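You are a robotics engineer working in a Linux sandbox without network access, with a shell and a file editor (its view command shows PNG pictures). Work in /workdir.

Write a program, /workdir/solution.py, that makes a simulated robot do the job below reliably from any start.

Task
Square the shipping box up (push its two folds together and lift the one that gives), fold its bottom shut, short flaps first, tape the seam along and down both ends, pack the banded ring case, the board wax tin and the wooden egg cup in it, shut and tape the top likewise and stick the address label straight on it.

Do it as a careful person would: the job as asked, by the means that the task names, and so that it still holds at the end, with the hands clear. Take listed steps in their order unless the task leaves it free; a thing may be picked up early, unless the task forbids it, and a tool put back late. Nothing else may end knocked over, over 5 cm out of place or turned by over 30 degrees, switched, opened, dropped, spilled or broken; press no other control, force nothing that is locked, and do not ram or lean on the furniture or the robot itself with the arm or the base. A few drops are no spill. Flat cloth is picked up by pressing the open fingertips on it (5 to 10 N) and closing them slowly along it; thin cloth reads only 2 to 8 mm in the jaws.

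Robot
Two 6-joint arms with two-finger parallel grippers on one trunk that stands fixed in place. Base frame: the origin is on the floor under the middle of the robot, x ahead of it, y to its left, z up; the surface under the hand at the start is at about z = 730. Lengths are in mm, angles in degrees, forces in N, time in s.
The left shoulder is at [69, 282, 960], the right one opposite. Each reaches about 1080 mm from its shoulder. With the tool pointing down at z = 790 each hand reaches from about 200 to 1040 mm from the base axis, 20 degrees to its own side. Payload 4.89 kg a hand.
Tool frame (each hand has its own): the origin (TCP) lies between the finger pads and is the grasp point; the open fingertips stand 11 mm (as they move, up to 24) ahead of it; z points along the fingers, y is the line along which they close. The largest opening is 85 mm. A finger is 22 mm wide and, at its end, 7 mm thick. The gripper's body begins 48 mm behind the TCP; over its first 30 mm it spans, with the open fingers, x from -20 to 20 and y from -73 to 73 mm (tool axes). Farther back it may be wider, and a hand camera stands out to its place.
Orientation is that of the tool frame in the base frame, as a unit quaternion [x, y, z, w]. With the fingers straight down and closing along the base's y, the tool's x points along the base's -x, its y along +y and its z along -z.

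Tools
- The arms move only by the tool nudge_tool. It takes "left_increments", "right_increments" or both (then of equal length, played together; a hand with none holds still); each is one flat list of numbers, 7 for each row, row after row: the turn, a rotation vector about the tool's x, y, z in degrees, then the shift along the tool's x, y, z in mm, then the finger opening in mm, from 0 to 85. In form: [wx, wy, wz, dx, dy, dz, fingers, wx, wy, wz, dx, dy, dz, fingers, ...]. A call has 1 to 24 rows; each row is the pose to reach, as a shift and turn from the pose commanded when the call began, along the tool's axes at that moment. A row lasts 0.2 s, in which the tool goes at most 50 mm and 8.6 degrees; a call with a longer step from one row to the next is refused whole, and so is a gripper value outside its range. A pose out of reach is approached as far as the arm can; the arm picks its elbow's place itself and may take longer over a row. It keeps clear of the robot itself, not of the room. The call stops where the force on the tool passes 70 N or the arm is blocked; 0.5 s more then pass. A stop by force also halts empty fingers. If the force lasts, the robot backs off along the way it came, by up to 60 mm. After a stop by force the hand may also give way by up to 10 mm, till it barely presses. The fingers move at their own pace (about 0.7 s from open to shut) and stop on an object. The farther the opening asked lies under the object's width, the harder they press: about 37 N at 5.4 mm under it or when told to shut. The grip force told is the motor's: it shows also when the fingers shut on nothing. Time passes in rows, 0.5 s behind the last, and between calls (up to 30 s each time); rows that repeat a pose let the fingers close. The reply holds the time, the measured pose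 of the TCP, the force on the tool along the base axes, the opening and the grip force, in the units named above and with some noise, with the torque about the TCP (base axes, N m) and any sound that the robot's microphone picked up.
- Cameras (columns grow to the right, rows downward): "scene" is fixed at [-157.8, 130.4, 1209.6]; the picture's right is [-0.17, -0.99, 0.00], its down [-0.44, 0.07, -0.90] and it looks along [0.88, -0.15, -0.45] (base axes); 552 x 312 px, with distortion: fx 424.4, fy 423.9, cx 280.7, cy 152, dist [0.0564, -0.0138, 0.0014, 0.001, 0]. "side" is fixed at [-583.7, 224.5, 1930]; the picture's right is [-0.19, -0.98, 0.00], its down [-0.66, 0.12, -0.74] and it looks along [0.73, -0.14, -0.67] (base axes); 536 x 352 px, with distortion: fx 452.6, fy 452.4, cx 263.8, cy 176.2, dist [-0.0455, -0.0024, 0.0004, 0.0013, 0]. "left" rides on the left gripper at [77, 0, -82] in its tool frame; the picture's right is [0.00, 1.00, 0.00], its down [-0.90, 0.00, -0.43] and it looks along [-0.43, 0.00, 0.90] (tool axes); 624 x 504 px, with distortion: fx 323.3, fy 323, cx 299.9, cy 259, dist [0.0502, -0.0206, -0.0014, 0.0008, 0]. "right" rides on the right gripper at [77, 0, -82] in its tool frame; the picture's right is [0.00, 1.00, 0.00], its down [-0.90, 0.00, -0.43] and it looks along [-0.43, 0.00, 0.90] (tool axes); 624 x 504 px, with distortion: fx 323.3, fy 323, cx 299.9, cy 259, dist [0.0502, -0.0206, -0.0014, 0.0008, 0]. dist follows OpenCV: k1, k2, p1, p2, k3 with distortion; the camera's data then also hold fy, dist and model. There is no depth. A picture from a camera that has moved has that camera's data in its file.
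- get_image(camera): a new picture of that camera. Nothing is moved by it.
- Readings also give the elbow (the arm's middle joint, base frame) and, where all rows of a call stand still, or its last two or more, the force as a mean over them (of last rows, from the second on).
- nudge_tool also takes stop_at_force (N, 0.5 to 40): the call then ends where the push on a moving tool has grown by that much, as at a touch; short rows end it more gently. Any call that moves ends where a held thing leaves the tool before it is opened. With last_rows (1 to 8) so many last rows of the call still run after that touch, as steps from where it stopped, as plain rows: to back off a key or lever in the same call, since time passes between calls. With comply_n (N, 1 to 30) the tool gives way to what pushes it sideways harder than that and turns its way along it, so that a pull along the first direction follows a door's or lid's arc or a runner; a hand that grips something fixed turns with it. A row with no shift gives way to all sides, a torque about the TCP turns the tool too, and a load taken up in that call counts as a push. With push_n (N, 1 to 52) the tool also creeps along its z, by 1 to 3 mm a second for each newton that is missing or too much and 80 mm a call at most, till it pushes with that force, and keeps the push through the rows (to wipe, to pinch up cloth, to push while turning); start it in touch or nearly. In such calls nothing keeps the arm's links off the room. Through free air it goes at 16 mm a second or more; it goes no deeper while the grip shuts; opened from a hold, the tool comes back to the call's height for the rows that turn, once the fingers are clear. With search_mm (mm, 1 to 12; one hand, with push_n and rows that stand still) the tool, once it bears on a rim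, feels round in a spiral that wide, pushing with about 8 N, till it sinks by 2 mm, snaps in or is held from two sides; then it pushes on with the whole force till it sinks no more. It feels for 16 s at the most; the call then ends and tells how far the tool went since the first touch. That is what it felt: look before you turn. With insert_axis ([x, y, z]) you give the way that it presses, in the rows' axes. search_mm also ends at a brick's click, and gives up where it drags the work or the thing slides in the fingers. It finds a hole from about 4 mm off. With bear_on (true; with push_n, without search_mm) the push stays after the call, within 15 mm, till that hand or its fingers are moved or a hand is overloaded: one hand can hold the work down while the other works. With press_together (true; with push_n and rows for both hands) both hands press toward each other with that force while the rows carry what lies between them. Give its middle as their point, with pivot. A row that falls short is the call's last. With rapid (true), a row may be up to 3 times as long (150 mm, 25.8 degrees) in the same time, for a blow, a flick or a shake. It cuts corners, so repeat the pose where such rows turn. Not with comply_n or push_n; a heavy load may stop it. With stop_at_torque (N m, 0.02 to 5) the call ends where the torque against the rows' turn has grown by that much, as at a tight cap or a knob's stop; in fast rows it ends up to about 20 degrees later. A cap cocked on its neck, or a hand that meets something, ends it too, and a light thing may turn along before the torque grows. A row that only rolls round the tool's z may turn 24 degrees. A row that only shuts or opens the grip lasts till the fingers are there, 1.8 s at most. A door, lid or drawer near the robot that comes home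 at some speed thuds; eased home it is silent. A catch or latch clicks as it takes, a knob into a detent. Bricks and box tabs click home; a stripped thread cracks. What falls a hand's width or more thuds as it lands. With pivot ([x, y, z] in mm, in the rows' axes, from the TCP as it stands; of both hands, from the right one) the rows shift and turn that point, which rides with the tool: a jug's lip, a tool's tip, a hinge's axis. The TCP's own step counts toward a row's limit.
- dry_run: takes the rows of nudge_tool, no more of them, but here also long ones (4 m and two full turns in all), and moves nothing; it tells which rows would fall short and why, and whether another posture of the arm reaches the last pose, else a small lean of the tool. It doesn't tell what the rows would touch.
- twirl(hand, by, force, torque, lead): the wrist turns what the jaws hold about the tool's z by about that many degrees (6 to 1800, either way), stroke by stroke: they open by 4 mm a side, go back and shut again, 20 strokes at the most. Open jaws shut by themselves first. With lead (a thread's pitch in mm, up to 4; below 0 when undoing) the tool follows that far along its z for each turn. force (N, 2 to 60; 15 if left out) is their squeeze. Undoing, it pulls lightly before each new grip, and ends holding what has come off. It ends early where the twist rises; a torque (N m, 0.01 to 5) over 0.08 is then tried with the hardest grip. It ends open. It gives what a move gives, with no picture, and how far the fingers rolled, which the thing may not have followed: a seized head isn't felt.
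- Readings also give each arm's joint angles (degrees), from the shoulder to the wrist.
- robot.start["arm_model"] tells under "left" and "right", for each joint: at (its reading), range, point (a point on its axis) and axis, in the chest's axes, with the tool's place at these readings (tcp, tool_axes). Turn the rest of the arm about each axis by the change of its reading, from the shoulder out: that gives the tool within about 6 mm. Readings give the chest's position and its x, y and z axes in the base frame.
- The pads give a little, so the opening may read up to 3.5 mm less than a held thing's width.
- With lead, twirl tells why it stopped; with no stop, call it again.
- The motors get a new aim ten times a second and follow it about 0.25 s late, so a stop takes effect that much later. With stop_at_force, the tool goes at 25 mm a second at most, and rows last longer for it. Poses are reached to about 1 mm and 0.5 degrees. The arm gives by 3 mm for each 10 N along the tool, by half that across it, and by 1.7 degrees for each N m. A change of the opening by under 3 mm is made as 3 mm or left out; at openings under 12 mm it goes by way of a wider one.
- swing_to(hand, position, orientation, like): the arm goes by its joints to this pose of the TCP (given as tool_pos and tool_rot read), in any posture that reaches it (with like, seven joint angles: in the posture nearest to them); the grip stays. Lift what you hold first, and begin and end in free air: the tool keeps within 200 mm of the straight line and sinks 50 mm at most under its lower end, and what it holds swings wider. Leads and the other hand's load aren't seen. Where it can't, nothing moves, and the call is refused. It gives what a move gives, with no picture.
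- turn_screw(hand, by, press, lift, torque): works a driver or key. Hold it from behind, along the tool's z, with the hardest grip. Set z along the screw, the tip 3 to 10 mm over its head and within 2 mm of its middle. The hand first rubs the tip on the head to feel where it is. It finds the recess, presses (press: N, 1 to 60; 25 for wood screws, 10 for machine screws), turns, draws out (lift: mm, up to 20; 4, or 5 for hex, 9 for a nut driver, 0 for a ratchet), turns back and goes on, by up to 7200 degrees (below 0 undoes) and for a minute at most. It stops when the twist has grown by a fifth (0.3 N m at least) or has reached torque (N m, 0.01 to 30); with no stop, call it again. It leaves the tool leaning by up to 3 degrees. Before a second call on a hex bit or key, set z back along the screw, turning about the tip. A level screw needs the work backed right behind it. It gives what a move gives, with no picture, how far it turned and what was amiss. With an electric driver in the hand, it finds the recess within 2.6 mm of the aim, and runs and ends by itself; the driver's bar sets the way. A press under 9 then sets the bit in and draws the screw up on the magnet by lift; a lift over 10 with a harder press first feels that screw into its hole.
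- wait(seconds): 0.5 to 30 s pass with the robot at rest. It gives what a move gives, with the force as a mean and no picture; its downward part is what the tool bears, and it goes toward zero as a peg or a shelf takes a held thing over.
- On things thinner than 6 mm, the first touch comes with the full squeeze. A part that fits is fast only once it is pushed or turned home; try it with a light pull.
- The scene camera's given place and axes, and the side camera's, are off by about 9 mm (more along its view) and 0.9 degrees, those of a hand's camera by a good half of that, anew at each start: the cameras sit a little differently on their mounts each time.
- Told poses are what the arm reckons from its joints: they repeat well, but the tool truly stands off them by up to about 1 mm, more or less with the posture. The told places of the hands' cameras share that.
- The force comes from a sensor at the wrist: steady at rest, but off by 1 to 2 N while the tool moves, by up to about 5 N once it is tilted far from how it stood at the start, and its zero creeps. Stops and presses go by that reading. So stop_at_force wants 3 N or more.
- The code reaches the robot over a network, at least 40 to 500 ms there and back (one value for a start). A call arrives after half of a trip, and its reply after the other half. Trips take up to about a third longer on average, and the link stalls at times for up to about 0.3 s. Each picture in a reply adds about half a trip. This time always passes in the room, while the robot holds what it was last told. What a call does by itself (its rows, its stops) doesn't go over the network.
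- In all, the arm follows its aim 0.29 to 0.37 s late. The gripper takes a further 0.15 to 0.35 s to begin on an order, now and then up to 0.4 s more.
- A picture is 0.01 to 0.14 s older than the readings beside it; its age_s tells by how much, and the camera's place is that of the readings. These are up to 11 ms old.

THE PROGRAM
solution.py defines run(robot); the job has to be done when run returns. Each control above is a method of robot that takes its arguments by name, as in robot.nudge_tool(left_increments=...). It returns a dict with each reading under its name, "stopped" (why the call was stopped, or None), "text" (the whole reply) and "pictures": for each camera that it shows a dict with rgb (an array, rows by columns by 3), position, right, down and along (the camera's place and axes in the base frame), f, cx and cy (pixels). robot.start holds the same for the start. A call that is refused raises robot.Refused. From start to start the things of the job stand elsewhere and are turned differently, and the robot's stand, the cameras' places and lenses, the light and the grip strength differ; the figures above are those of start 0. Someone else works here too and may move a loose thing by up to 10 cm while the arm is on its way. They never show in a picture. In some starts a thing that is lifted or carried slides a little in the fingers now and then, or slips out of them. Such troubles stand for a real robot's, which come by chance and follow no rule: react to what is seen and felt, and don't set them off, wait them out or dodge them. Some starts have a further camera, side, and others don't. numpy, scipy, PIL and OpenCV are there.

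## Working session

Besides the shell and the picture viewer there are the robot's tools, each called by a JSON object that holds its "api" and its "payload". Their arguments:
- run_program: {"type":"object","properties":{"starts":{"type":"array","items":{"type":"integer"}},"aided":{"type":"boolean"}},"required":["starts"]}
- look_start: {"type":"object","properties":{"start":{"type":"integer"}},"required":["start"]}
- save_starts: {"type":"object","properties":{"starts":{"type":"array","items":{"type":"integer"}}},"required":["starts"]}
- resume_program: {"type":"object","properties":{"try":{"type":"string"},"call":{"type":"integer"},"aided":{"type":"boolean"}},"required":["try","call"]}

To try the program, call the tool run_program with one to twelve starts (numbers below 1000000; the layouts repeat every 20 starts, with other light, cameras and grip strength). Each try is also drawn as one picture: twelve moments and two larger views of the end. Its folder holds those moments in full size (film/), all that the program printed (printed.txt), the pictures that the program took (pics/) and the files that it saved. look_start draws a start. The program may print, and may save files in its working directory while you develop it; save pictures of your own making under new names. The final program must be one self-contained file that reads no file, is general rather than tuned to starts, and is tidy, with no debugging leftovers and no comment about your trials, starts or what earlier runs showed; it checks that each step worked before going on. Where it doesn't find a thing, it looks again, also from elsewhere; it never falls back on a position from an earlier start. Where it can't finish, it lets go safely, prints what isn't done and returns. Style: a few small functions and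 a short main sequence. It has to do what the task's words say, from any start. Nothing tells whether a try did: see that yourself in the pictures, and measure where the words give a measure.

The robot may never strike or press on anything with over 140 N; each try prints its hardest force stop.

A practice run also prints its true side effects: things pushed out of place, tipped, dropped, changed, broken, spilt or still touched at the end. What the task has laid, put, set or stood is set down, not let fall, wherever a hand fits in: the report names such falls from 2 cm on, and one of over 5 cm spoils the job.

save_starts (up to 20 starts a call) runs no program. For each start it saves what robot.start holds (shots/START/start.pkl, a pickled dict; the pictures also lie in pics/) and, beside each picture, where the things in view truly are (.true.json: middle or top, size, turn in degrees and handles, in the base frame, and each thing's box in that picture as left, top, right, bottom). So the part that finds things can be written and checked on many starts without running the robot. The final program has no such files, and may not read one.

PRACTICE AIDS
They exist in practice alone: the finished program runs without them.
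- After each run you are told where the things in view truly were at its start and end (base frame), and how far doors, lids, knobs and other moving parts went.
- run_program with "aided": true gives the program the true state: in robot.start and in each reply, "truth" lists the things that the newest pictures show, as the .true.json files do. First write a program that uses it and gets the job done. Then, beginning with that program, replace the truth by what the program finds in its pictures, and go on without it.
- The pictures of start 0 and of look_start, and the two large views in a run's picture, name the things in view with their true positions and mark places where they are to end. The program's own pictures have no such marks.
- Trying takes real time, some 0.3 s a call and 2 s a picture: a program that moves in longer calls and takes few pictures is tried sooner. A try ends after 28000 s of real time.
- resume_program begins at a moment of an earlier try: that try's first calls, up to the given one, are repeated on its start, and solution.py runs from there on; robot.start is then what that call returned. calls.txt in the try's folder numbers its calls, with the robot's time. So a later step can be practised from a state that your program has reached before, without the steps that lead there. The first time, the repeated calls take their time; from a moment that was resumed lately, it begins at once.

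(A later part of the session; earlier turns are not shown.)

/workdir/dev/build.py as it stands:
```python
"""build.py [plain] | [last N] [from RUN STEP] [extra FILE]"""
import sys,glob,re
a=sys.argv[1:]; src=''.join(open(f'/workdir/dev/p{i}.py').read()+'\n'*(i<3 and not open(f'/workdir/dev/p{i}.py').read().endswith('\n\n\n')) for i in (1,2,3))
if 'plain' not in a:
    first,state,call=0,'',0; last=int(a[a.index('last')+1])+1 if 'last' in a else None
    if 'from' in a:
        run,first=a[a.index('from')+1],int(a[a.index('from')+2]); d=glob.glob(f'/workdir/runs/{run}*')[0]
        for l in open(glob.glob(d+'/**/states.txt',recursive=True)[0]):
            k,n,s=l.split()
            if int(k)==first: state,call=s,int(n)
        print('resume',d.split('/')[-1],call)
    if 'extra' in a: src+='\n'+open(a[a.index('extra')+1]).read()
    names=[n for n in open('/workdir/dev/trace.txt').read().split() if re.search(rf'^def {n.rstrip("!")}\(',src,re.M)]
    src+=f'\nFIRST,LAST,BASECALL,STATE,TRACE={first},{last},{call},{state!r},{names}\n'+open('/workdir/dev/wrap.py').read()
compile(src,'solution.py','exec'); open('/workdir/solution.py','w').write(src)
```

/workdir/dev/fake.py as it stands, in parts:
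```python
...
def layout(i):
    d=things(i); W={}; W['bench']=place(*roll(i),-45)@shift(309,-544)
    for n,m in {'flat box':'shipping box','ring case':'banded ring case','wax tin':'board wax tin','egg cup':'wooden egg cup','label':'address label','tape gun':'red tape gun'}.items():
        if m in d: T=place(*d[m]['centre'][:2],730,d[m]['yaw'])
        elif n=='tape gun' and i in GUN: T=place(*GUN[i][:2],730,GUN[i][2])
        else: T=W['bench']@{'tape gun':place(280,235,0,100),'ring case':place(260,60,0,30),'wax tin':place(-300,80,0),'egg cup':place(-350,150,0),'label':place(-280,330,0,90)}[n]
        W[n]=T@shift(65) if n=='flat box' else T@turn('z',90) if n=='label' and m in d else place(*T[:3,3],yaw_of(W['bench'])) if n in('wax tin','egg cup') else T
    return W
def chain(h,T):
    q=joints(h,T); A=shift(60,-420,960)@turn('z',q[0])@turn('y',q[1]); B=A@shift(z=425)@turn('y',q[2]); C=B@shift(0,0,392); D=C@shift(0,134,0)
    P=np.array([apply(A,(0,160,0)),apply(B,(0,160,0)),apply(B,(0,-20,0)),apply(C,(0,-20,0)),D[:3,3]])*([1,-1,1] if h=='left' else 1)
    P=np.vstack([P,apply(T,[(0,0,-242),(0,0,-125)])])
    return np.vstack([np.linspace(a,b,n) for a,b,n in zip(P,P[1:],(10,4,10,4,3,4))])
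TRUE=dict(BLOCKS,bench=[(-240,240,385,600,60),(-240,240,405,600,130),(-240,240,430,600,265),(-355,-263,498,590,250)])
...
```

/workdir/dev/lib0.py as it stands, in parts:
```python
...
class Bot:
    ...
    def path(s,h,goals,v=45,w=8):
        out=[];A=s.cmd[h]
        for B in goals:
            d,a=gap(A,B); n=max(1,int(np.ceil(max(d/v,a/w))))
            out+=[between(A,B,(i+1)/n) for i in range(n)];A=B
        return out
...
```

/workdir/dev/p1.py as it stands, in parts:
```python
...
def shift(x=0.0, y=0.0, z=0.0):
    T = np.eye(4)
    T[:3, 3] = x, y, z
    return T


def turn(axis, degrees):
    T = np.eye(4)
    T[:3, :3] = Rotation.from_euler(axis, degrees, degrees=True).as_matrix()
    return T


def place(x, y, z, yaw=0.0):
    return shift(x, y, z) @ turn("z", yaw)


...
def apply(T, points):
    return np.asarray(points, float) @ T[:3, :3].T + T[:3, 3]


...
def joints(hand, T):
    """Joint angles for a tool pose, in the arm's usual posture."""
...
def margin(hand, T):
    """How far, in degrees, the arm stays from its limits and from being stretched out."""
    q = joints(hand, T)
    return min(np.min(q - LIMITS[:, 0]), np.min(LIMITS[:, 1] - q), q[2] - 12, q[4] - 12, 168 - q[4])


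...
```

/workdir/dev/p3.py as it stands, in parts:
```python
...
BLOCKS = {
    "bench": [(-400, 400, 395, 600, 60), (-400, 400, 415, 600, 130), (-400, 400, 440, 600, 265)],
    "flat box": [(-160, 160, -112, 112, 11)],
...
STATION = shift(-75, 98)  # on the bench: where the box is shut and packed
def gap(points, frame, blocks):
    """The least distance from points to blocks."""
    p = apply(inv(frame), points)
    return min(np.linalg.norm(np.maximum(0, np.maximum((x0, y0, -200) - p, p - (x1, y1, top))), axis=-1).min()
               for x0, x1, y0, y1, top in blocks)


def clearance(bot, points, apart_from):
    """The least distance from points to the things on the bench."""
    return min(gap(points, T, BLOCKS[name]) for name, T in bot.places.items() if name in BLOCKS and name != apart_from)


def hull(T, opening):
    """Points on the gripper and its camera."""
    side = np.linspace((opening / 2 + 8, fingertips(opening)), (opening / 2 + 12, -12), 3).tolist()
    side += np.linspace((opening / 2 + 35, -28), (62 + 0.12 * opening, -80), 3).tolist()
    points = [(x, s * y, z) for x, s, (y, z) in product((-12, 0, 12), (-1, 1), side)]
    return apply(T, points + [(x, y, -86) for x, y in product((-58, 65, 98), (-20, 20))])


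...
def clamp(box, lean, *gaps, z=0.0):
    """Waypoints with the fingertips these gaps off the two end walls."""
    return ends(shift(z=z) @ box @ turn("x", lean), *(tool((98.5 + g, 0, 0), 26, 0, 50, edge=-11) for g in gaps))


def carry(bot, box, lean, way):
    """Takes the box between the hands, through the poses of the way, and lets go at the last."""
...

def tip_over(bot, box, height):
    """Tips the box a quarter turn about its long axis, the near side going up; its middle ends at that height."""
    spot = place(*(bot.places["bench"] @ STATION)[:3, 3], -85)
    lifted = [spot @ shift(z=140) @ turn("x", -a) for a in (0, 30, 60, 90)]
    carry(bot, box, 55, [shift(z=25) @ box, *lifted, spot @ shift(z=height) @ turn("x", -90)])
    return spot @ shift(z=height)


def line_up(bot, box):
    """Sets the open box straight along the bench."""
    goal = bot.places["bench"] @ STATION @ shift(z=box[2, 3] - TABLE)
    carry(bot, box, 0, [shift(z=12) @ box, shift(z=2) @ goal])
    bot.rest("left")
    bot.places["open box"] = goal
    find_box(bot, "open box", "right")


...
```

```bash
cd /workdir && cat > tmp/f3.py <<'E'
import sys; sys.path.insert(0,'/workdir/dev')
from fake import *
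for i in (11,7):
    W=layout(i)
    for yaw in (-85,-65):
        spot=place(*(W['bench']@STATION)[:3,3],yaw)
        for z,ang,g in [(140,0,0),(140,90,0),(68,0,30),(49,90,0),(49,90,30),(68,90,30)]:
            P=clamp(spot@shift(z=z)@turn('x',-ang),55,g)
            T=P['left'][0]; C=chain('left',T); H=hull(T,50)
            print(i,yaw,z,ang,g,'tcp',T[:3,3],'wrist',apply(T,(0,0,-242)),'chain',round(gap(C,W['label'],TRUE['label'])-45),'hull',round(gap(H,W['label'],TRUE['label'])),'low',H[H[:,2].argmin()],joints('left',T),joints('right',P['right'][0]))
    print(W['label'][:3,3])
E
python tmp/f3.py
```

```text
11 -85 140 0 0 tcp [553. -36. 878.] wrist [ 367.   54. 1003.] chain 96 hull 45 low [554. -34. 837.] [ 34.  40. 120. 219.  97. -69.] [ -18.   31.  145.  220.   46. -108.]
11 -85 140 90 0 tcp [573. -34. 882.] wrist [ 688.   83. 1060.] chain 128 hull 68 low [586. -31. 843.] [ 17.  39.  81.  97.  53. -67.] [  -7.   34.   85.   80.   71. -100.]
11 -85 68 0 30 tcp [551.  -6. 806.] wrist [364.  84. 931.] chain 22 hull 3 low [551.  -4. 765.] [ 31.  50. 122. 231.  94. -70.] [ -23.   47.  143.  230.   43. -113.]
11 -85 49 90 0 tcp [573. -34. 791.] wrist [688.  83. 969.] chain 42 hull 1 low [586. -31. 752.] [ 17.  46.  84. 107.  53. -67.] [  -7.   41.   89.   91.   71. -100.]
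11 -85 49 90 30 tcp [570.  -4. 791.] wrist [685. 113. 969.] chain 34 hull 1 low [583.  -1. 752.] [ 15.  44.  87. 106.  54. -70.] [  -9.   41.   89.   90.   73. -102.]
11 -85 68 90 30 tcp [570.  -4. 810.] wrist [685. 113. 988.] chain 52 hull 14 low [583.  -1. 771.] [ 15.  42.  86. 104.  54. -70.] [  -9.   39.   88.   88.   73. -102.]
11 -65 140 0 0 tcp [515. -50. 878.] wrist [ 309.  -29. 1003.] chain 104 hull 66 low [515. -48. 837.] [ 46.  41. 116. 208. 124. -49.] [ -20.   28.  133.  184.   34. -136.]
11 -65 140 90 0 tcp [533. -42. 882.] wrist [ 601.  107. 1060.] chain 123 hull 54 low [544. -35. 843.] [ 18.  30. 101. 124.  48. -41.] [  -1.   43.   69.   70.   80. -111.]
11 -65 68 0 30 tcp [502. -23. 806.] wrist [296.  -2. 931.] chain 73 hull 16 low [502. -21. 765.] [ 45.  50. 119. 221. 123. -50.] [ -23.   40.  131.  189.   33. -141.]
11 -65 49 90 0 tcp [533. -42. 791.] wrist [601. 107. 969.] chain 32 hull 1 low [544. -35. 752.] [ 18.  39. 103. 136.  48. -41.] [  -1.   49.   73.   80.   80. -111.]
11 -65 49 90 30 tcp [520. -15. 791.] wrist [588. 134. 969.] chain 32 hull 0 low [531.  -8. 752.] [ 16.  37. 107. 136.  48. -44.] [  -3.   50.   71.   79.   82. -113.]
11 -65 68 90 30 tcp [520. -15. 810.] wrist [588. 134. 988.] chain 51 hull 0 low [531.  -8. 771.] [ 16.  35. 107. 133.  48. -44.] [  -3.   48.   70.   77.   82. -113.]
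[545.  87. 730.]
7 -85 140 0 0 tcp [624.  34. 878.] wrist [ 438.  124. 1003.] chain 154 hull 100 low [625.  36. 837.] [ 22.  40. 120. 219.  87. -75.] [ -5.  36. 130. 217.  56. -97.]
7 -85 140 90 0 tcp [644.  36. 882.] wrist [ 759.  153. 1060.] chain 143 hull 94 low [657.  39. 843.] [ 11.  43.  71.  88.  56. -75.] [ -1.  44.  68.  75.  67. -95.]
7 -85 68 0 30 tcp [622.  64. 806.] wrist [435. 154. 931.] chain 102 hull 47 low [622.  66. 765.] [ 18.  50. 121. 230.  84. -77.] [  -9.   48.  129.  226.   53. -100.]
7 -85 49 90 0 tcp [644.  36. 791.] wrist [759. 153. 969.] chain 70 hull 16 low [657.  39. 752.] [ 11.  50.  75.  97.  56. -75.] [ -1.  50.  72.  85.  67. -95.]
7 -85 49 90 30 tcp [641.  66. 791.] wrist [756. 183. 969.] chain 50 hull 1 low [654.  69. 752.] [  8.  48.  77.  97.  57. -77.] [ -3.  49.  72.  84.  69. -97.]
7 -85 68 90 30 tcp [641.  66. 810.] wrist [756. 183. 988.] chain 66 hull 20 low [654.  69. 771.] [  8.  47.  77.  95.  57. -77.] [ -3.  48.  72.  82.  69. -97.]
7 -65 140 0 0 tcp [586.  20. 878.] wrist [ 380.   41. 1003.] chain 174 hull 167 low [586.  22. 837.] [ 34.  40. 118. 214. 114. -57.] [  -9.   36.  120.  191.   39. -120.]
7 -65 140 90 0 tcp [604.  28. 882.] wrist [ 672.  177. 1060.] chain 142 hull 109 low [615.  35. 843.] [ 10.  33.  93. 113.  49. -52.] [   4.   56.   45.   60.   77. -107.]
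7 -65 68 0 30 tcp [573.  47. 806.] wrist [367.  68. 931.] chain 161 hull 131 low [573.  49. 765.] [ 32.  50. 120. 226. 112. -59.] [ -12.   46.  117.  196.   38. -124.]
7 -65 49 90 0 tcp [604.  28. 791.] wrist [672. 177. 969.] chain 68 hull 58 low [615.  35. 752.] [ 10.  41.  96. 124.  49. -52.] [   4.   60.   50.   69.   77. -107.]
7 -65 49 90 30 tcp [591.  55. 791.] wrist [659. 204. 969.] chain 54 hull 47 low [602.  62. 752.] [  8.  39. 100. 124.  50. -55.] [   2.   62.   48.   68.   78. -109.]
7 -65 68 90 30 tcp [591.  55. 810.] wrist [659. 204. 988.] chain 69 hull 51 low [602.  62. 771.] [  8.  37.  99. 122.  50. -55.] [   2.   60.   47.   66.   78. -109.]
[680. 264. 730.]
```

```bash
cd /workdir && python - <<'E'
p=open('dev/p3.py').read()
old=p[p.index('def tip_over'):p.index('def line_up')]
new='''def tip_over(bot, box, height):
    """Tips the box a quarter turn about its long axis, the near side going up; its middle ends at that height."""
    def way(spot):
        return [shift(z=25) @ box, *(spot @ shift(z=z) @ turn("x", -a) for z, a in ((140, 0), (140, 30), (140, 60), (140, 90), (height, 90)))]

    def merit(lean, spot):
        holds = [(h, T) for pose in [box] + way(spot) for h, p in clamp(pose, lean, 0, 30).items() for T in p]
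        return min(min(3 * margin(h, T), clearance(bot, hull(T, 50), None), 45) for h, T in holds) + lean / 5

    spots = [place(*apply(bot.places["bench"] @ STATION, (x, 0, 0)), yaw) for x, yaw in product((0, 40, 80), (-68, -76, -60))]
    lean, spot = max(product((55, 45), spots), key=lambda choice: merit(*choice))
    carry(bot, box, lean, way(spot))
    return spot @ shift(z=height)


'''
p=p.replace(old,new)
p=p.replace('''    "bench": [(-400, 400, 395, 600, 60), (-400, 400, 415, 600, 130), (-400, 400, 440, 600, 265)],''','''    "bench": [(-400, 400, 390, 600, 60), (-400, 400, 410, 600, 130), (-400, 400, 435, 600, 265)],''')
open('dev/p3.py','w').write(p)
E
python dev/build.py && (OMP_NUM_THREADS=1 python dev/fake.py) 2>&1 | grep -v "^The box\| calls=" | cut -c1-170
```

```text
square_up/overfold/fly                            arms        n=20 worst -77 @10  [0, 1, 2, 3, 4, 5, 6, 7]
mapstar/square_up/overfold                        tabl        n=20 worst -6 @6  [0, 1, 2, 3, 4, 5, 6, 7]
lean_of_walls/rest/fly                            arms        n=20 worst -19 @0  [0, 1, 2, 3, 4, 5, 6, 7]
lay_tape/land/roll                                arms        n=14 worst -22 @3  [0, 1, 3, 6, 7, 8, 9, 10]
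seal/lay_tape/roll                                arms        n=17 worst -60 @10  [0, 1, 3, 5, 6, 7, 8, 9]
mapstar/seal/lay_tape                             arms        n=17 worst -60 @10  [0, 1, 3, 5, 6, 7, 8, 9]
worker/mapstar/seal                               arms        n=16 worst -49 @6  [0, 1, 3, 5, 6, 7, 8, 9]
seal/rest/fly                                     arms        n=13 worst -24 @6  [0, 1, 3, 6, 7, 8, 9, 12]
seal/return_gun/fly                               arms        n=11 worst -16 @6  [0, 1, 3, 6, 8, 9, 12, 13]
mapstar/seal/take_gun                             ring caser  n=1 worst 5 @1  [1]
mapstar/seal/return_gun                           ring caser  n=1 worst 5 @1  [1]
turn_upright/tip_over/carry                       benchl      n=6 worst -33 @13  [1, 4, 5, 13, 16, 17]
park/park/pick                                    tape gunr   n=1 worst 0 @2  [2]
mapstar/seal/lay_tape                             benchl      n=3 worst 1 @15  [2, 4, 15]
turn_upright/tip_over/carry                       labell      n=3 worst 1 @11  [10, 11, 18]
line_up/carry/fly                                 benchl      n=1 worst -3 @13  [13]
mapstar/pack/pick                                 benchl      n=2 worst -13 @15  [15, 19]
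turn_flat/turn_flat/m                             ikl         n=1 worst -3 @16 [  24.   81.    9.   90.   90. -111.] [16]
```

{"api": "run_program", "payload": {"starts": [7], "aided": true}}

```text
start 7: the program ran to its end; ended at 140 s after 65 calls; force stops 1, the hardest at 81 N; side effects: none; picture: runs/045_start7/film.png
truly, at the start (base frame, mm): shipping box middle [640.0, 17.0, 732.0], turned -60.0 degrees; banded ring case middle [872.0, -371.0, 748.0], turned -71.0 degrees; shipping box inside top [606.0, -3.0, 798.0], turned -60.0 degrees; board wax tin middle [480.0, 115.0, 744.0], turned 84.0 degrees; wooden egg cup middle [539.0, 216.0, 750.0], turned 129.0 degrees; address label middle [680.0, 264.0, 805.0], turned -22.0 degrees; label feeder middle [681.0, 267.0, 767.0], turned -22.0 degrees; shipping box back bottom flap middle [637.0, -135.0, 740.0], turned to 0.0 degrees (shut 90.0, open 0.0); shipping box right bottom flap middle [656.0, -159.0, 734.0], turned to -0.0 degrees (shut 90.0, open 0.0); shipping box left wall middle [625.0, 43.0, 738.0], turned to 2.0 degrees (shut 90.0, open 0.0); shipping box left bottom flap middle [560.0, 5.0, 738.0], turned to 0.0 degrees (shut 90.0, open 0.0); shipping box left top flap middle [690.0, 81.0, 738.0], turned to 0.0 degrees (shut 90.0, open 0.0); shipping box back wall middle [705.0, -95.0, 740.0], turned to 178.0 degrees (shut 90.0, open 0.0); shipping box right wall middle [721.0, -122.0, 734.0], turned to 2.0 degrees (shut 90.0, open 0.0); shipping box front bottom flap middle [572.0, -23.0, 732.0], turned to 0.0 degrees (shut 90.0, open 0.0); shipping box front top flap middle [708.0, 57.0, 732.0], turned to 0.0 degrees (shut 90.0, open 0.0)
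truly, at the end (base frame, mm): shipping box middle [634.0, -52.0, 732.0], turned -46.0 degrees; banded ring case middle [872.0, -371.0, 748.0], turned -71.0 degrees; shipping box inside top [605.0, -80.0, 798.0], turned -46.0 degrees; board wax tin middle [480.0, 115.0, 744.0], turned 84.0 degrees; wooden egg cup middle [539.0, 216.0, 750.0], turned 129.0 degrees; address label middle [680.0, 264.0, 805.0], turned -22.0 degrees; label feeder middle [681.0, 267.0, 767.0], turned -22.0 degrees; wrapping paper roll middle [796.0, 399.0, 855.0], turned -45.0 degrees; shipping box back bottom flap middle [663.0, -197.0, 773.0], turned to -0.5 degrees (shut 90.0, open 0.0)
truly, parts that move: shipping box back bottom flap turns from 90 (shut) to 0 (open) degrees: 0 at the start, -0.5 to 0 on the way, -0.5 at the end; shipping box right bottom flap turns from 90 (shut) to 0 (open) degrees: -0 at the start, -0 to 1.1 on the way, 1.1 at the end; shipping box left wall turns from 90 (shut) to 0 (open) degrees: 2 at the start, 2 to 16.7 on the way, 16.6 at the end; shipping box left bottom flap turns from 90 (shut) to 0 (open) degrees: 0 at the start, 0 to 0 on the way, 0 at the end; shipping box left top flap turns from 90 (shut) to 0 (open) degrees: 0 at the start, -1.2 to 0 on the way, -1.2 at the end; shipping box back wall turns from 90 (shut) to 0 (open) degrees: 178 at the start, 163.3 to 178 on the way, 163.4 at the end; shipping box right wall turns from 90 (shut) to 0 (open) degrees: 2 at the start, 2 to 16.7 on the way, 16.6 at the end; shipping box front bottom flap turns from 90 (shut) to 0 (open) degrees: 0 at the start, 0 to 1.1 on the way, 1.1 at the end
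Stopped: stopped in row 10 (right hand): the force on the tool passed its limit at 81 N (the readings are from after the stop); the commanded pose is now the measured one. Not done: square the box up, stand it bottom up, shut and tape its bottom, turn it upright, pack the goods, shut and tape its top, stick the label on.
calls 65, 140 s
```

```bash
cd /workdir && cut -c1-210 runs/045_start7/log.txt; ls runs/045_start7
```

```text
[0 0s] ===== 0 find the things
[5 0s]   pic 0 T [640.0, 17.0, 732.0] -60.0 0 bw=178 lw=2 rw=2
[8 0s]   pic 1 T [640.0, 17.0, 732.0] -60.0 0 bw=178 lw=2 rw=2
[11 0s]   pic 2 T [640.0, 17.0, 732.0] -60.0 0 bw=178 lw=2 rw=2
[14 0s]   pic 3 T [640.0, 17.0, 732.0] -60.0 0 bw=178 lw=2 rw=2
[19 0s]   pic 4 T [640.0, 17.0, 732.0] -60.0 0 bw=178 lw=2 rw=2
[22 0s]   pic 5 T [640.0, 17.0, 732.0] -60.0 0 bw=178 lw=2 rw=2
[25 0s]   pic 6 T [640.0, 17.0, 732.0] -60.0 0 bw=178 lw=2 rw=2
[28 0s]   pic 7 T [640.0, 17.0, 732.0] -60.0 0 bw=178 lw=2 rw=2
[30 48s] match bench 0.72 [ 631.8 -206.7  730. ] -44.7 off [27.2 17.7] 0.3
[30 48s] match flat box 0.65 [673.8 -39.6 730. ] -59.8 off [-87.7 -51.7] -15.1
[30 48s] match label 0.83 [678.9 263.4 730. ] 68.7 off [67.2 47.2] 23.4
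[30 48s] match tape gun 0.48 [1035.1 -208.6  730. ] 89.1 off [ 30.6 -13.4] 33.8
[30 48s] match ring case 0.71 [ 873.7 -370.9  730. ] -71.2 off [ 287.5 -156.5] -26.5
[30 48s] match wax tin 0.82 [480.2 113.6 730. ] -44.7 off [-333.  -89.] 0.0
[30 48s] match egg cup 0.76 [538.4 215.  730. ] -44.7 off [-363.   24.] 0.0
[30 48s] ===== 1 square the box up
[33 0s]   pic 8 T [640.0, 17.0, 732.0] -60.0 0 bw=178 lw=2 rw=2
[33 0s] match flat box 0.67 [672.5 -40.7 730. ] -59.8 off [ 0.3 -1.7] 0.0
[33 0s] > drag_flat
[40 0s]   pic 9 T [680.0, -81.0, 732.0] -60.0 0 bw=178 lw=2 rw=2
[40 0s] match flat box 0.68 [ 713.8 -136.4  730. ] -59.5 off [2.3 2.3] 0.3
[40 0s] > turn_flat 14.792128914533578
[51 0s]   pic 10 T [671.0, -87.0, 732.0] -50.0 0 bw=178 lw=2 rw=2
[51 0s] match flat box 0.67 [ 713.9 -137.9  730. ] -49.7 off [ 1.3 -0.7] 9.8
[51 0s] > raise_fold 22
[58 125s] raise_fold:683<square_up:726 STOP stopped in row 10 (right hand): the force on the tool passed its limit [3.1 3.3] 
[59 126s] raise_fold:683<square_up:726 force None [26.3 21.8] 
[59 126s] FAILED Trouble('stopped in row 10 (right hand): the force on the tool passed its limit at 81 N (the readings are from after the stop); the commanded pose is now the measured one') step:1106 square_up:
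[60 128s] let_go:1003 force None [36.9 35.2] 
calls.txt
film
film.png
log.txt
pics
printed.txt
shots.pkl
solution.py
states.txt
```

View /workdir/runs/045_start7/film.png

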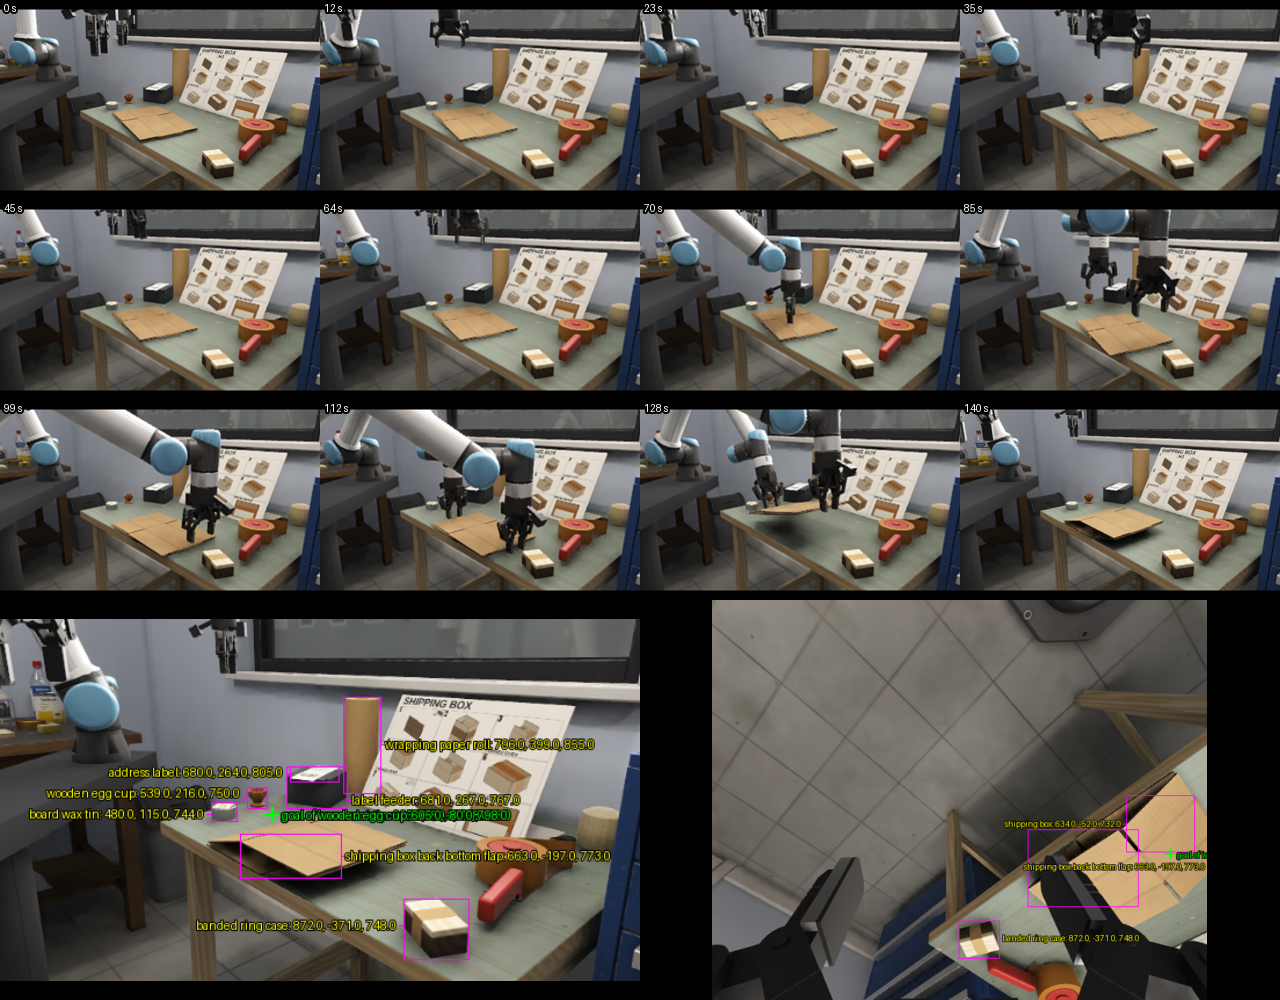

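```bash
cd /workdir && sed -n 1,75p dev/steps.py | cut -c1-200; grep -n "raise\|square" dev/e2[0-8].py | head
```

```text
def sides(B):
    s=B[1,0]>0
    return {h:(0 if s==(h=='left') else 180) for h in HANDS}
def clamp(B, lean, gap, opening=50):
    return {h:B@turn('x',lean)@turn('z',s)@tool((98.5+gap,0,0),26,0,opening,edge=-11) for h,s in sides(B).items()}
def flap_point(hinge, angle, r, off):
    return np.array(hinge)+r*np.array([-sin(angle),cos(angle)])+off*np.array([cos(angle),sin(angle)])
def folder(B, angle, r=42, off=0, lean=35):
    p=flap_point((97,42),angle,r,off+1.5+11*abs(cos(angle+lean)))
    return {h:B@turn('z',s)@tool((p[0],0,p[1]),lean) for h,s in sides(B).items()}
def seq(*L): return {h:[l[h] for l in L] for h in HANDS}
def up(c,z): return {h:shift(0,0,z)@T for h,T in c.items()}
def grasp(phi): return tool((-50,-19.5,3),phi,180,roll=180)@shift(0,0,fingertips(0))
UPRIGHT=np.array([[0,-1,0,0],[0,0,1,0],[-1,0,0,0],[0,0,0,1.]])
def shut(a,B):
    a.move(opening=0,**seq(up(folder(B,0,off=25),0)))
    a.move(step=8,**seq(*[folder(B,t) for t in list(range(0,129,8))+list(range(110,29,-20))],folder(B,0,off=25))); rep(a,'short',B)
    a.move(opening=50,**clamp(B,0,25))
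    a.move(step=6,**clamp(B,0,-2)); rep(a,'clamp',B)
    a.move(step=10,**clamp(B,0,25))
    a.move(**up(clamp(B,0,25),160)); a.settle()
    def rf(t,dz=0):
        lean=np.interp(t,[0,50],[12,35])
        p=flap_point((67,45.5),t,np.interp(t,[0,20,55,90],[65,65,64,48]),1.5+11*max(0,-cos(t+lean)))
        return B@tool((-45,p[0],p[1]+dz),lean,90)
    hold=lambda z: B@tool((0,-32,z),5,-90,85)
    a.move(right=[rf(0,40),rf(0,10)],opening=0)
    a.move(right=rf(0,-10),step=2,touch=4); rep(a,'edge',B); print(inv(B)@a.pose('right')@shift(0,0,fingertips(0))[:,3])
    a.move(right=shift(0,0,-3)@a.aim['right']); rep(a,'pinned',B)
    a.move(left=[hold(170)],opening=85)
    a.move(left=hold(80),step=20)
    a.move(left=hold(18),step=8); rep(a,'held',B)
    last=0
    for top in (20,45,65):
        a.move(step=6,right=[rf(t,np.interp(t,[0,30],[-4,-2.5])) for t in range(last,top+1,5)]); rep(a,top,B); last=top
    a.move(step=6,right=[rf(t,np.interp(t,[65,90],[-2.5,-7])) for t in range(last,91,5)]); rep(a,90,B)
    a.move(left=hold(150),step=15); rep(a,'left up',B)
    def lf(t,off=0,dz=0):
        p=flap_point((67,45.5),t,40,off+1.5)
        return B@tool((45,-p[0]+25,p[1]+dz),15,0,50,edge=11)
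    a.move(left=[shift(0,0,70)@lf(0,15)],opening=50)
    a.move(left=lf(0,15),step=15)
    a.move(step=6,left=[lf(t) for t in range(0,91,5)]+[lf(90,dz=-11)]); rep(a,'both',B)
    a.move(right=[shift(0,0,15)@a.aim['right'],B@shift(-60,100,100)@inv(B)@a.aim['right']],step=15); rep(a,'right off',B)

GRIP=UPRIGHT@shift(-141.5,50.5,0)@grasp(44)
def roller(B,x,z,lean,normal=0,force=0):
    """Tool pose that presses the roller, centred at x, z, on a face whose normal leans by `normal`."""
    F=force*np.array([sin(normal-7),cos(normal-7)])
    along,across=np.array([sin(lean-9),cos(lean-9)]),np.array([cos(lean-9),-sin(lean-9)])
    x,z=np.array([x,z])-0.4*(F@along)*along-1.6*(F@across)*across
    return B@shift(x,-3,z)@turn('y',lean)@GRIP
def tape(a,B):
    def where(): 
        T=inv(B)@a.pose('right')@inv(GRIP); return T[:3,3], round(float(np.degrees(np.arctan2(T[0,2],T[0,0]))),1)
    a.move(right=roller(B,-130,-14,-20),step=15); a.rest(); F0=a.force('right')
    def R(tag,cam=None):
        a.rest(); F=(a.force('right')-F0)@B[:3,:3]; print(f"{tag} {where()} F{F} L{a.force('left')@B[:3,:3]}")
        if cam: parts(a.robot,cam)
        return F
    a.move(right=roller(B,-110.5,-14,-20,-90,4),step=3); F=R('touch')
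    dx=(4+F[0])*1.4
    a.move(right=roller(B,-110.5+dx,-14,-20,-90,7.5),step=3); F=R('press')
    a.move(right=roller(B,-110.5+dx,47,-20,-90,7.5),step=5); R('up')
    a.move(right=[roller(B,-98.5+dx+12*sin(s),47+12*cos(s),5+s*.28,s,9) for s in range(-80,1,10)]+[roller(B,-70,59,8,0,11)],step=4,swing=4); F=R('top','scene')
    dz=(F[2]-11)*.4
    hold=lambda z,x=0: B@tool((x,-56,z),40,-90,85,edge=11)
    on=roller(B,-70,59+dz,8,0,11)
    a.move(left=shift(0,0,10)@a.aim['left'],right=on,step=4)
    a.move(left=[shift(0,0,20)@a.aim['left'],hold(75)],opening=85,step=20)
    a.move(left=[hold(35),hold(35,3)],right=on,step=5); R('held','scene')
    a.move(right=[roller(B,30,59+dz,8,0,11),roller(B,98.5,59+dz,30,0,10)],step=7,swing=4); R('top')
    for s0 in (0,30,60):
        a.move(right=[roller(B,98.5+dx+12*sin(s),47+dz+12*cos(s),30+s*.37,s,8) for s in range(s0+10,s0+31,10)],step=4,swing=4); R('corner')
    a.move(right=roller(B,110.5+dx,33,63,90,8),step=4,swing=4); F=R('down')
```

```bash
cd /workdir && sed -n 50,62p runs/045_start7/calls.txt; ls runs/045_start7/film; for r in runs/0[0-3]*_start12 runs/01[2-4]*; do echo $r; head -c 600 $r/printed.txt | head -8 | cut -c1-160; done 2>/dev/null | head -70
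```

```text
50 103.1 s nudge_tool
51 103.2 s get_image
52 105.4 s nudge_tool
53 109.9 s nudge_tool
54 112.2 s nudge_tool
55 117.7 s nudge_tool
56 120.4 s nudge_tool
57 122.3 s nudge_tool
58 124.8 s nudge_tool
59 126.5 s nudge_tool
60 128.2 s nudge_tool
61 129.9 s nudge_tool
62 133.4 s nudge_tool
00_0s.png
01_12s.png
02_23s.png
03_35s.png
04_45s.png
05_64s.png
06_70s.png
07_85s.png
08_99s.png
09_112s.png
10_128s.png
11_140s.png
runs/002_start12
<class 'list'>
['Refused', 'start']
0.6637792587280273 dict_keys(['stopped', 'text', 't', 'left_tool_pos', 'left_tool_rot', 'left_wrist_force', 'left_ft_torque', 'left_gripper_width', 'left_finger
t: 1.4
left_tool_pos: [672.5, 336.8, 1032.1]
left_tool_rot: [0.0, 1.0, 0.0, 0.0]
left_wrist_fo
runs/003_start12
{'name': 'red tape gun', 'centre': [925.0, -213.0, 759.0], 'size': [307.0, 125.0, 58.0], 'yaw': 51.0, 'tilt': 0, 'foot_top_z': [730.0, 788.0], 'handles': [[881.
[3.3, 18.1, 0.0, 105.8, 118.1, 85.6, 38.0]
[30.7, 16.1, 0.0, 129.8, 162.3, 122.0, 60.8]
stopped left None (np.float64(40.563213276792695), np.float64(0.14389912435082416))
[-15.6, -3.3, 0.0, 159.1, 191.6, 60.8, -34.3]
t: 22.0
left_tool_pos: [499.3, 249.7, 1080.0]
left_tool_rot: [0.002, 1.0, 0.0, 0.001]
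runs/009_start12
[-7.2, 46.4, 0.0, 72.2, 140.7, 58.6, 128.3]
{'name': 'red tape gun', 'centre': [928.0, -213.0, 904.0], 'size': [307.0, 125.0, 58.0], 'yaw': 51.0, 'tilt': 8, 'foot_top_z': [855.0, 954.0], 'handles': [[883.
[4.9, 10.0, 0.0, 126.3, 188.2, 87.5, -2.0]
{'name': 'red tape gun', 'centre': [652.0, -241.0, 974.0], 'size': [307.0, 125.0, 58.0], 'yaw': 8.0, 'tilt': 98, 'foot_top_z': [818.0, 1130.0], 'handles': [[637
stopped left stopped in row 6 (left hand): the force on the tool changed by as much [20.6  2.8]
4 L [-3.5  2.3 10.9] R [ 0.1 -0.2 -0.1] [-43.9  46.6 -3
runs/010_start12
stopped right None [178.7  68.9]
[-4.4, 30.5, 0.0, 84.4, 118.1, 51.3, -175.6]
stopped right None [269.   68.4]
stopped right None [263.9  67.4]
stopped right None [170.2  67. ]
{'name': 'red tape gun', 'centre': [925.0, -213.0, 759.0], 'size': [307.0, 125.0, 58.0], 'yaw': 51.0, 'tilt': 0, 'foot_top_z': [730.0, 788.0], 'handles': [[881.
[-1.5, 33.5, 0.0, 79.5, 155.0, 75.3, -16.0]
{'name': 'red tape gun', 'centre': [925.0, -213.0, 759.0], 'size': [307.0, 125.0, 58.0], 'yaw': 51.0, 'tilt': 0, 'foot_top_z': [730.0, 788.0], 'handles': [[881.
runs/011_start12
[-8.5, 46.8, 0.0, 75.3, 148.1, 53.2, 129.4]
{'name': 'red tape gun', 'centre': [927.0, -214.0, 907.0], 'size': [307.0, 125.0, 58.0], 'yaw': 51.0, 'tilt': 3, 'foot_top_z': [869.0, 944.0], 'handles': [[882.
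[-1.5, 33.6, 0.0, 79.3, 154.7, 75.1, -15.7]
{'name': 'red tape gun', 'centre': [900.0, -261.0, 1002.0], 'size': [307.0, 125.0, 58.0], 'yaw': 34.0, 'tilt': 91, 'foot_top_z': [848.0, 1157.0], 'handles': [[8
2 R [0.6 0.2 0.1] [ 21.4  88.  -90. ] nose [-69.3   0.2  13.5] 22.0 []
0 R [0.3 0.1 3.8] [  90.5 -160.6  -70. ] nose [-68.8   0.3  13. ] 22.0 []
-2 
runs/012_start7
near L[-0.2 -1.9 -0.9] R[ 3.4 -0.1  1. ] T bw=102 ltf=1 lw=78 rw=78 ([640.0, 20.0, 732.0], -59.0, 0)
[32.6, 49.9, 0.0, 123.9, 224.2, 130.4, -54.0] [0.3, 52.0, 0.0, 111.7, 214.5, 50.5, -109.3]
8 L[-8.6 -1.3 -0.7] R[10.8 -1.2  2.4] T bw=96 lbf=8 ltf=1 lw=84 rbf=8 rw=84 ([643.0, 19.0, 732.0], -61.0, 0)
0 L[-21.   -1.5  -1.9] R[24.2 -0.8  0.2] T bw=92 lbf=9 ltf=1 lw=88 rbf=9 rw=88 ([647.0, 10.0, 733.0], -61.0, 1)
-2 L[-24.7  -2.4  -1.9] R[27.8  0.5 -0.2] T bw=91 lbf=9 ltf=1 lw=89 rbf=9 rw=89 ([647.0, 10.0, 733.0], -60.0, 1)
-3 L[-27.4  -3.2  -1.8] R[30.4  0.9 -0.1] T bw=91 lbf=9 ltf=1 lw=89 rbf=10
runs/013_start7
near L[-0.3 -0.6  0.2] R[ 1.3  0.4 -0.2] T bbf=1 btf=-1 bw=92 ftf=1 lbf=1 ltf=1 lw=88 rbf=1 rw=88 ([585.0, -78.0, 841.0], -90.0, 90)
4 L[-0.8 -0.8  0.3] R[ 1.8  0.6 -0.1]
0 L[-2.2 -1.1 -0.2] R[ 3.5  0.9 -0.7]
-2 L[-6.8 -1.1  0.1] R[ 8.2  1.  -0.7]
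-3 L[-9.5 -1.2  0.5] R[10.9  0.9 -0.7]
0 L[-6.  -7.2 -0.4] R[ 6.9  7.8 -1.2] T bbf=1 bw=90 ftf=1 lbf=1 ltf=1 lw=90 rbf=1 rw=90 ([586.0, -79.0, 856.0], -90.0, 90)
1 L[-7.2  0.1  0.8] R[ 7.7  1.9 -0.1] T bbf=1 bw=90 ftf=1 lbf=1 ltf=1 lw=90 rbf=1 rw=90 ([584.0, -13.0, 856.0], -136.0, 90)
2 L[-6.9 -0.1  1. ] R[6.9 1.5 2.4] T bbf=1 bw=90 ftf=1 lbf=1 ltf=1
runs/014_start7
[27.1, 25.8, 0.0, 81.9, 117.3, 86.6, -18.7]
70 L[ 0.1 -0.1  0.4] R[ 0.9  0.8 -1.4] T bbf=1 bw=93 ftf=1 lbf=67 ltf=1 lw=87 rbf=72 rw=87 ([590.0, -7.0, 841.0], -136.0, 90)
30 L[-0.2 -0.1  4.6] R[ 0.9  0.9 -1.4] T bw=93 fbf=-1 ftf=1 lbf=106 ltf=1 lw=87 rbf=105 rw=87 ([590.0, -7.0, 841.0], -136.0, 90)
20 L[ 0.1 -2.4  3.7] R[0.3 4.4 0.6] T bbf=9 bw=93 fbf=-1 ftf=4 lbf=108 ltf=1 lw=87 rbf=106 rw=87 ([585.0, -2.0, 841.0], -135.0, 89)
45 L[ 0.4 -2.   3.3] R[0.2 4.8 1.6] T bbf=8 bw=93 fbf=-1 ftf=7 lbf=108 ltf=1 lw=87 rbf=105 rw=87 ([567.0, 9.0, 841.0], -132.0, 90)
75 L[ 0.4 -2.   3.6] R[0.2 4.4 0.9] T 
```

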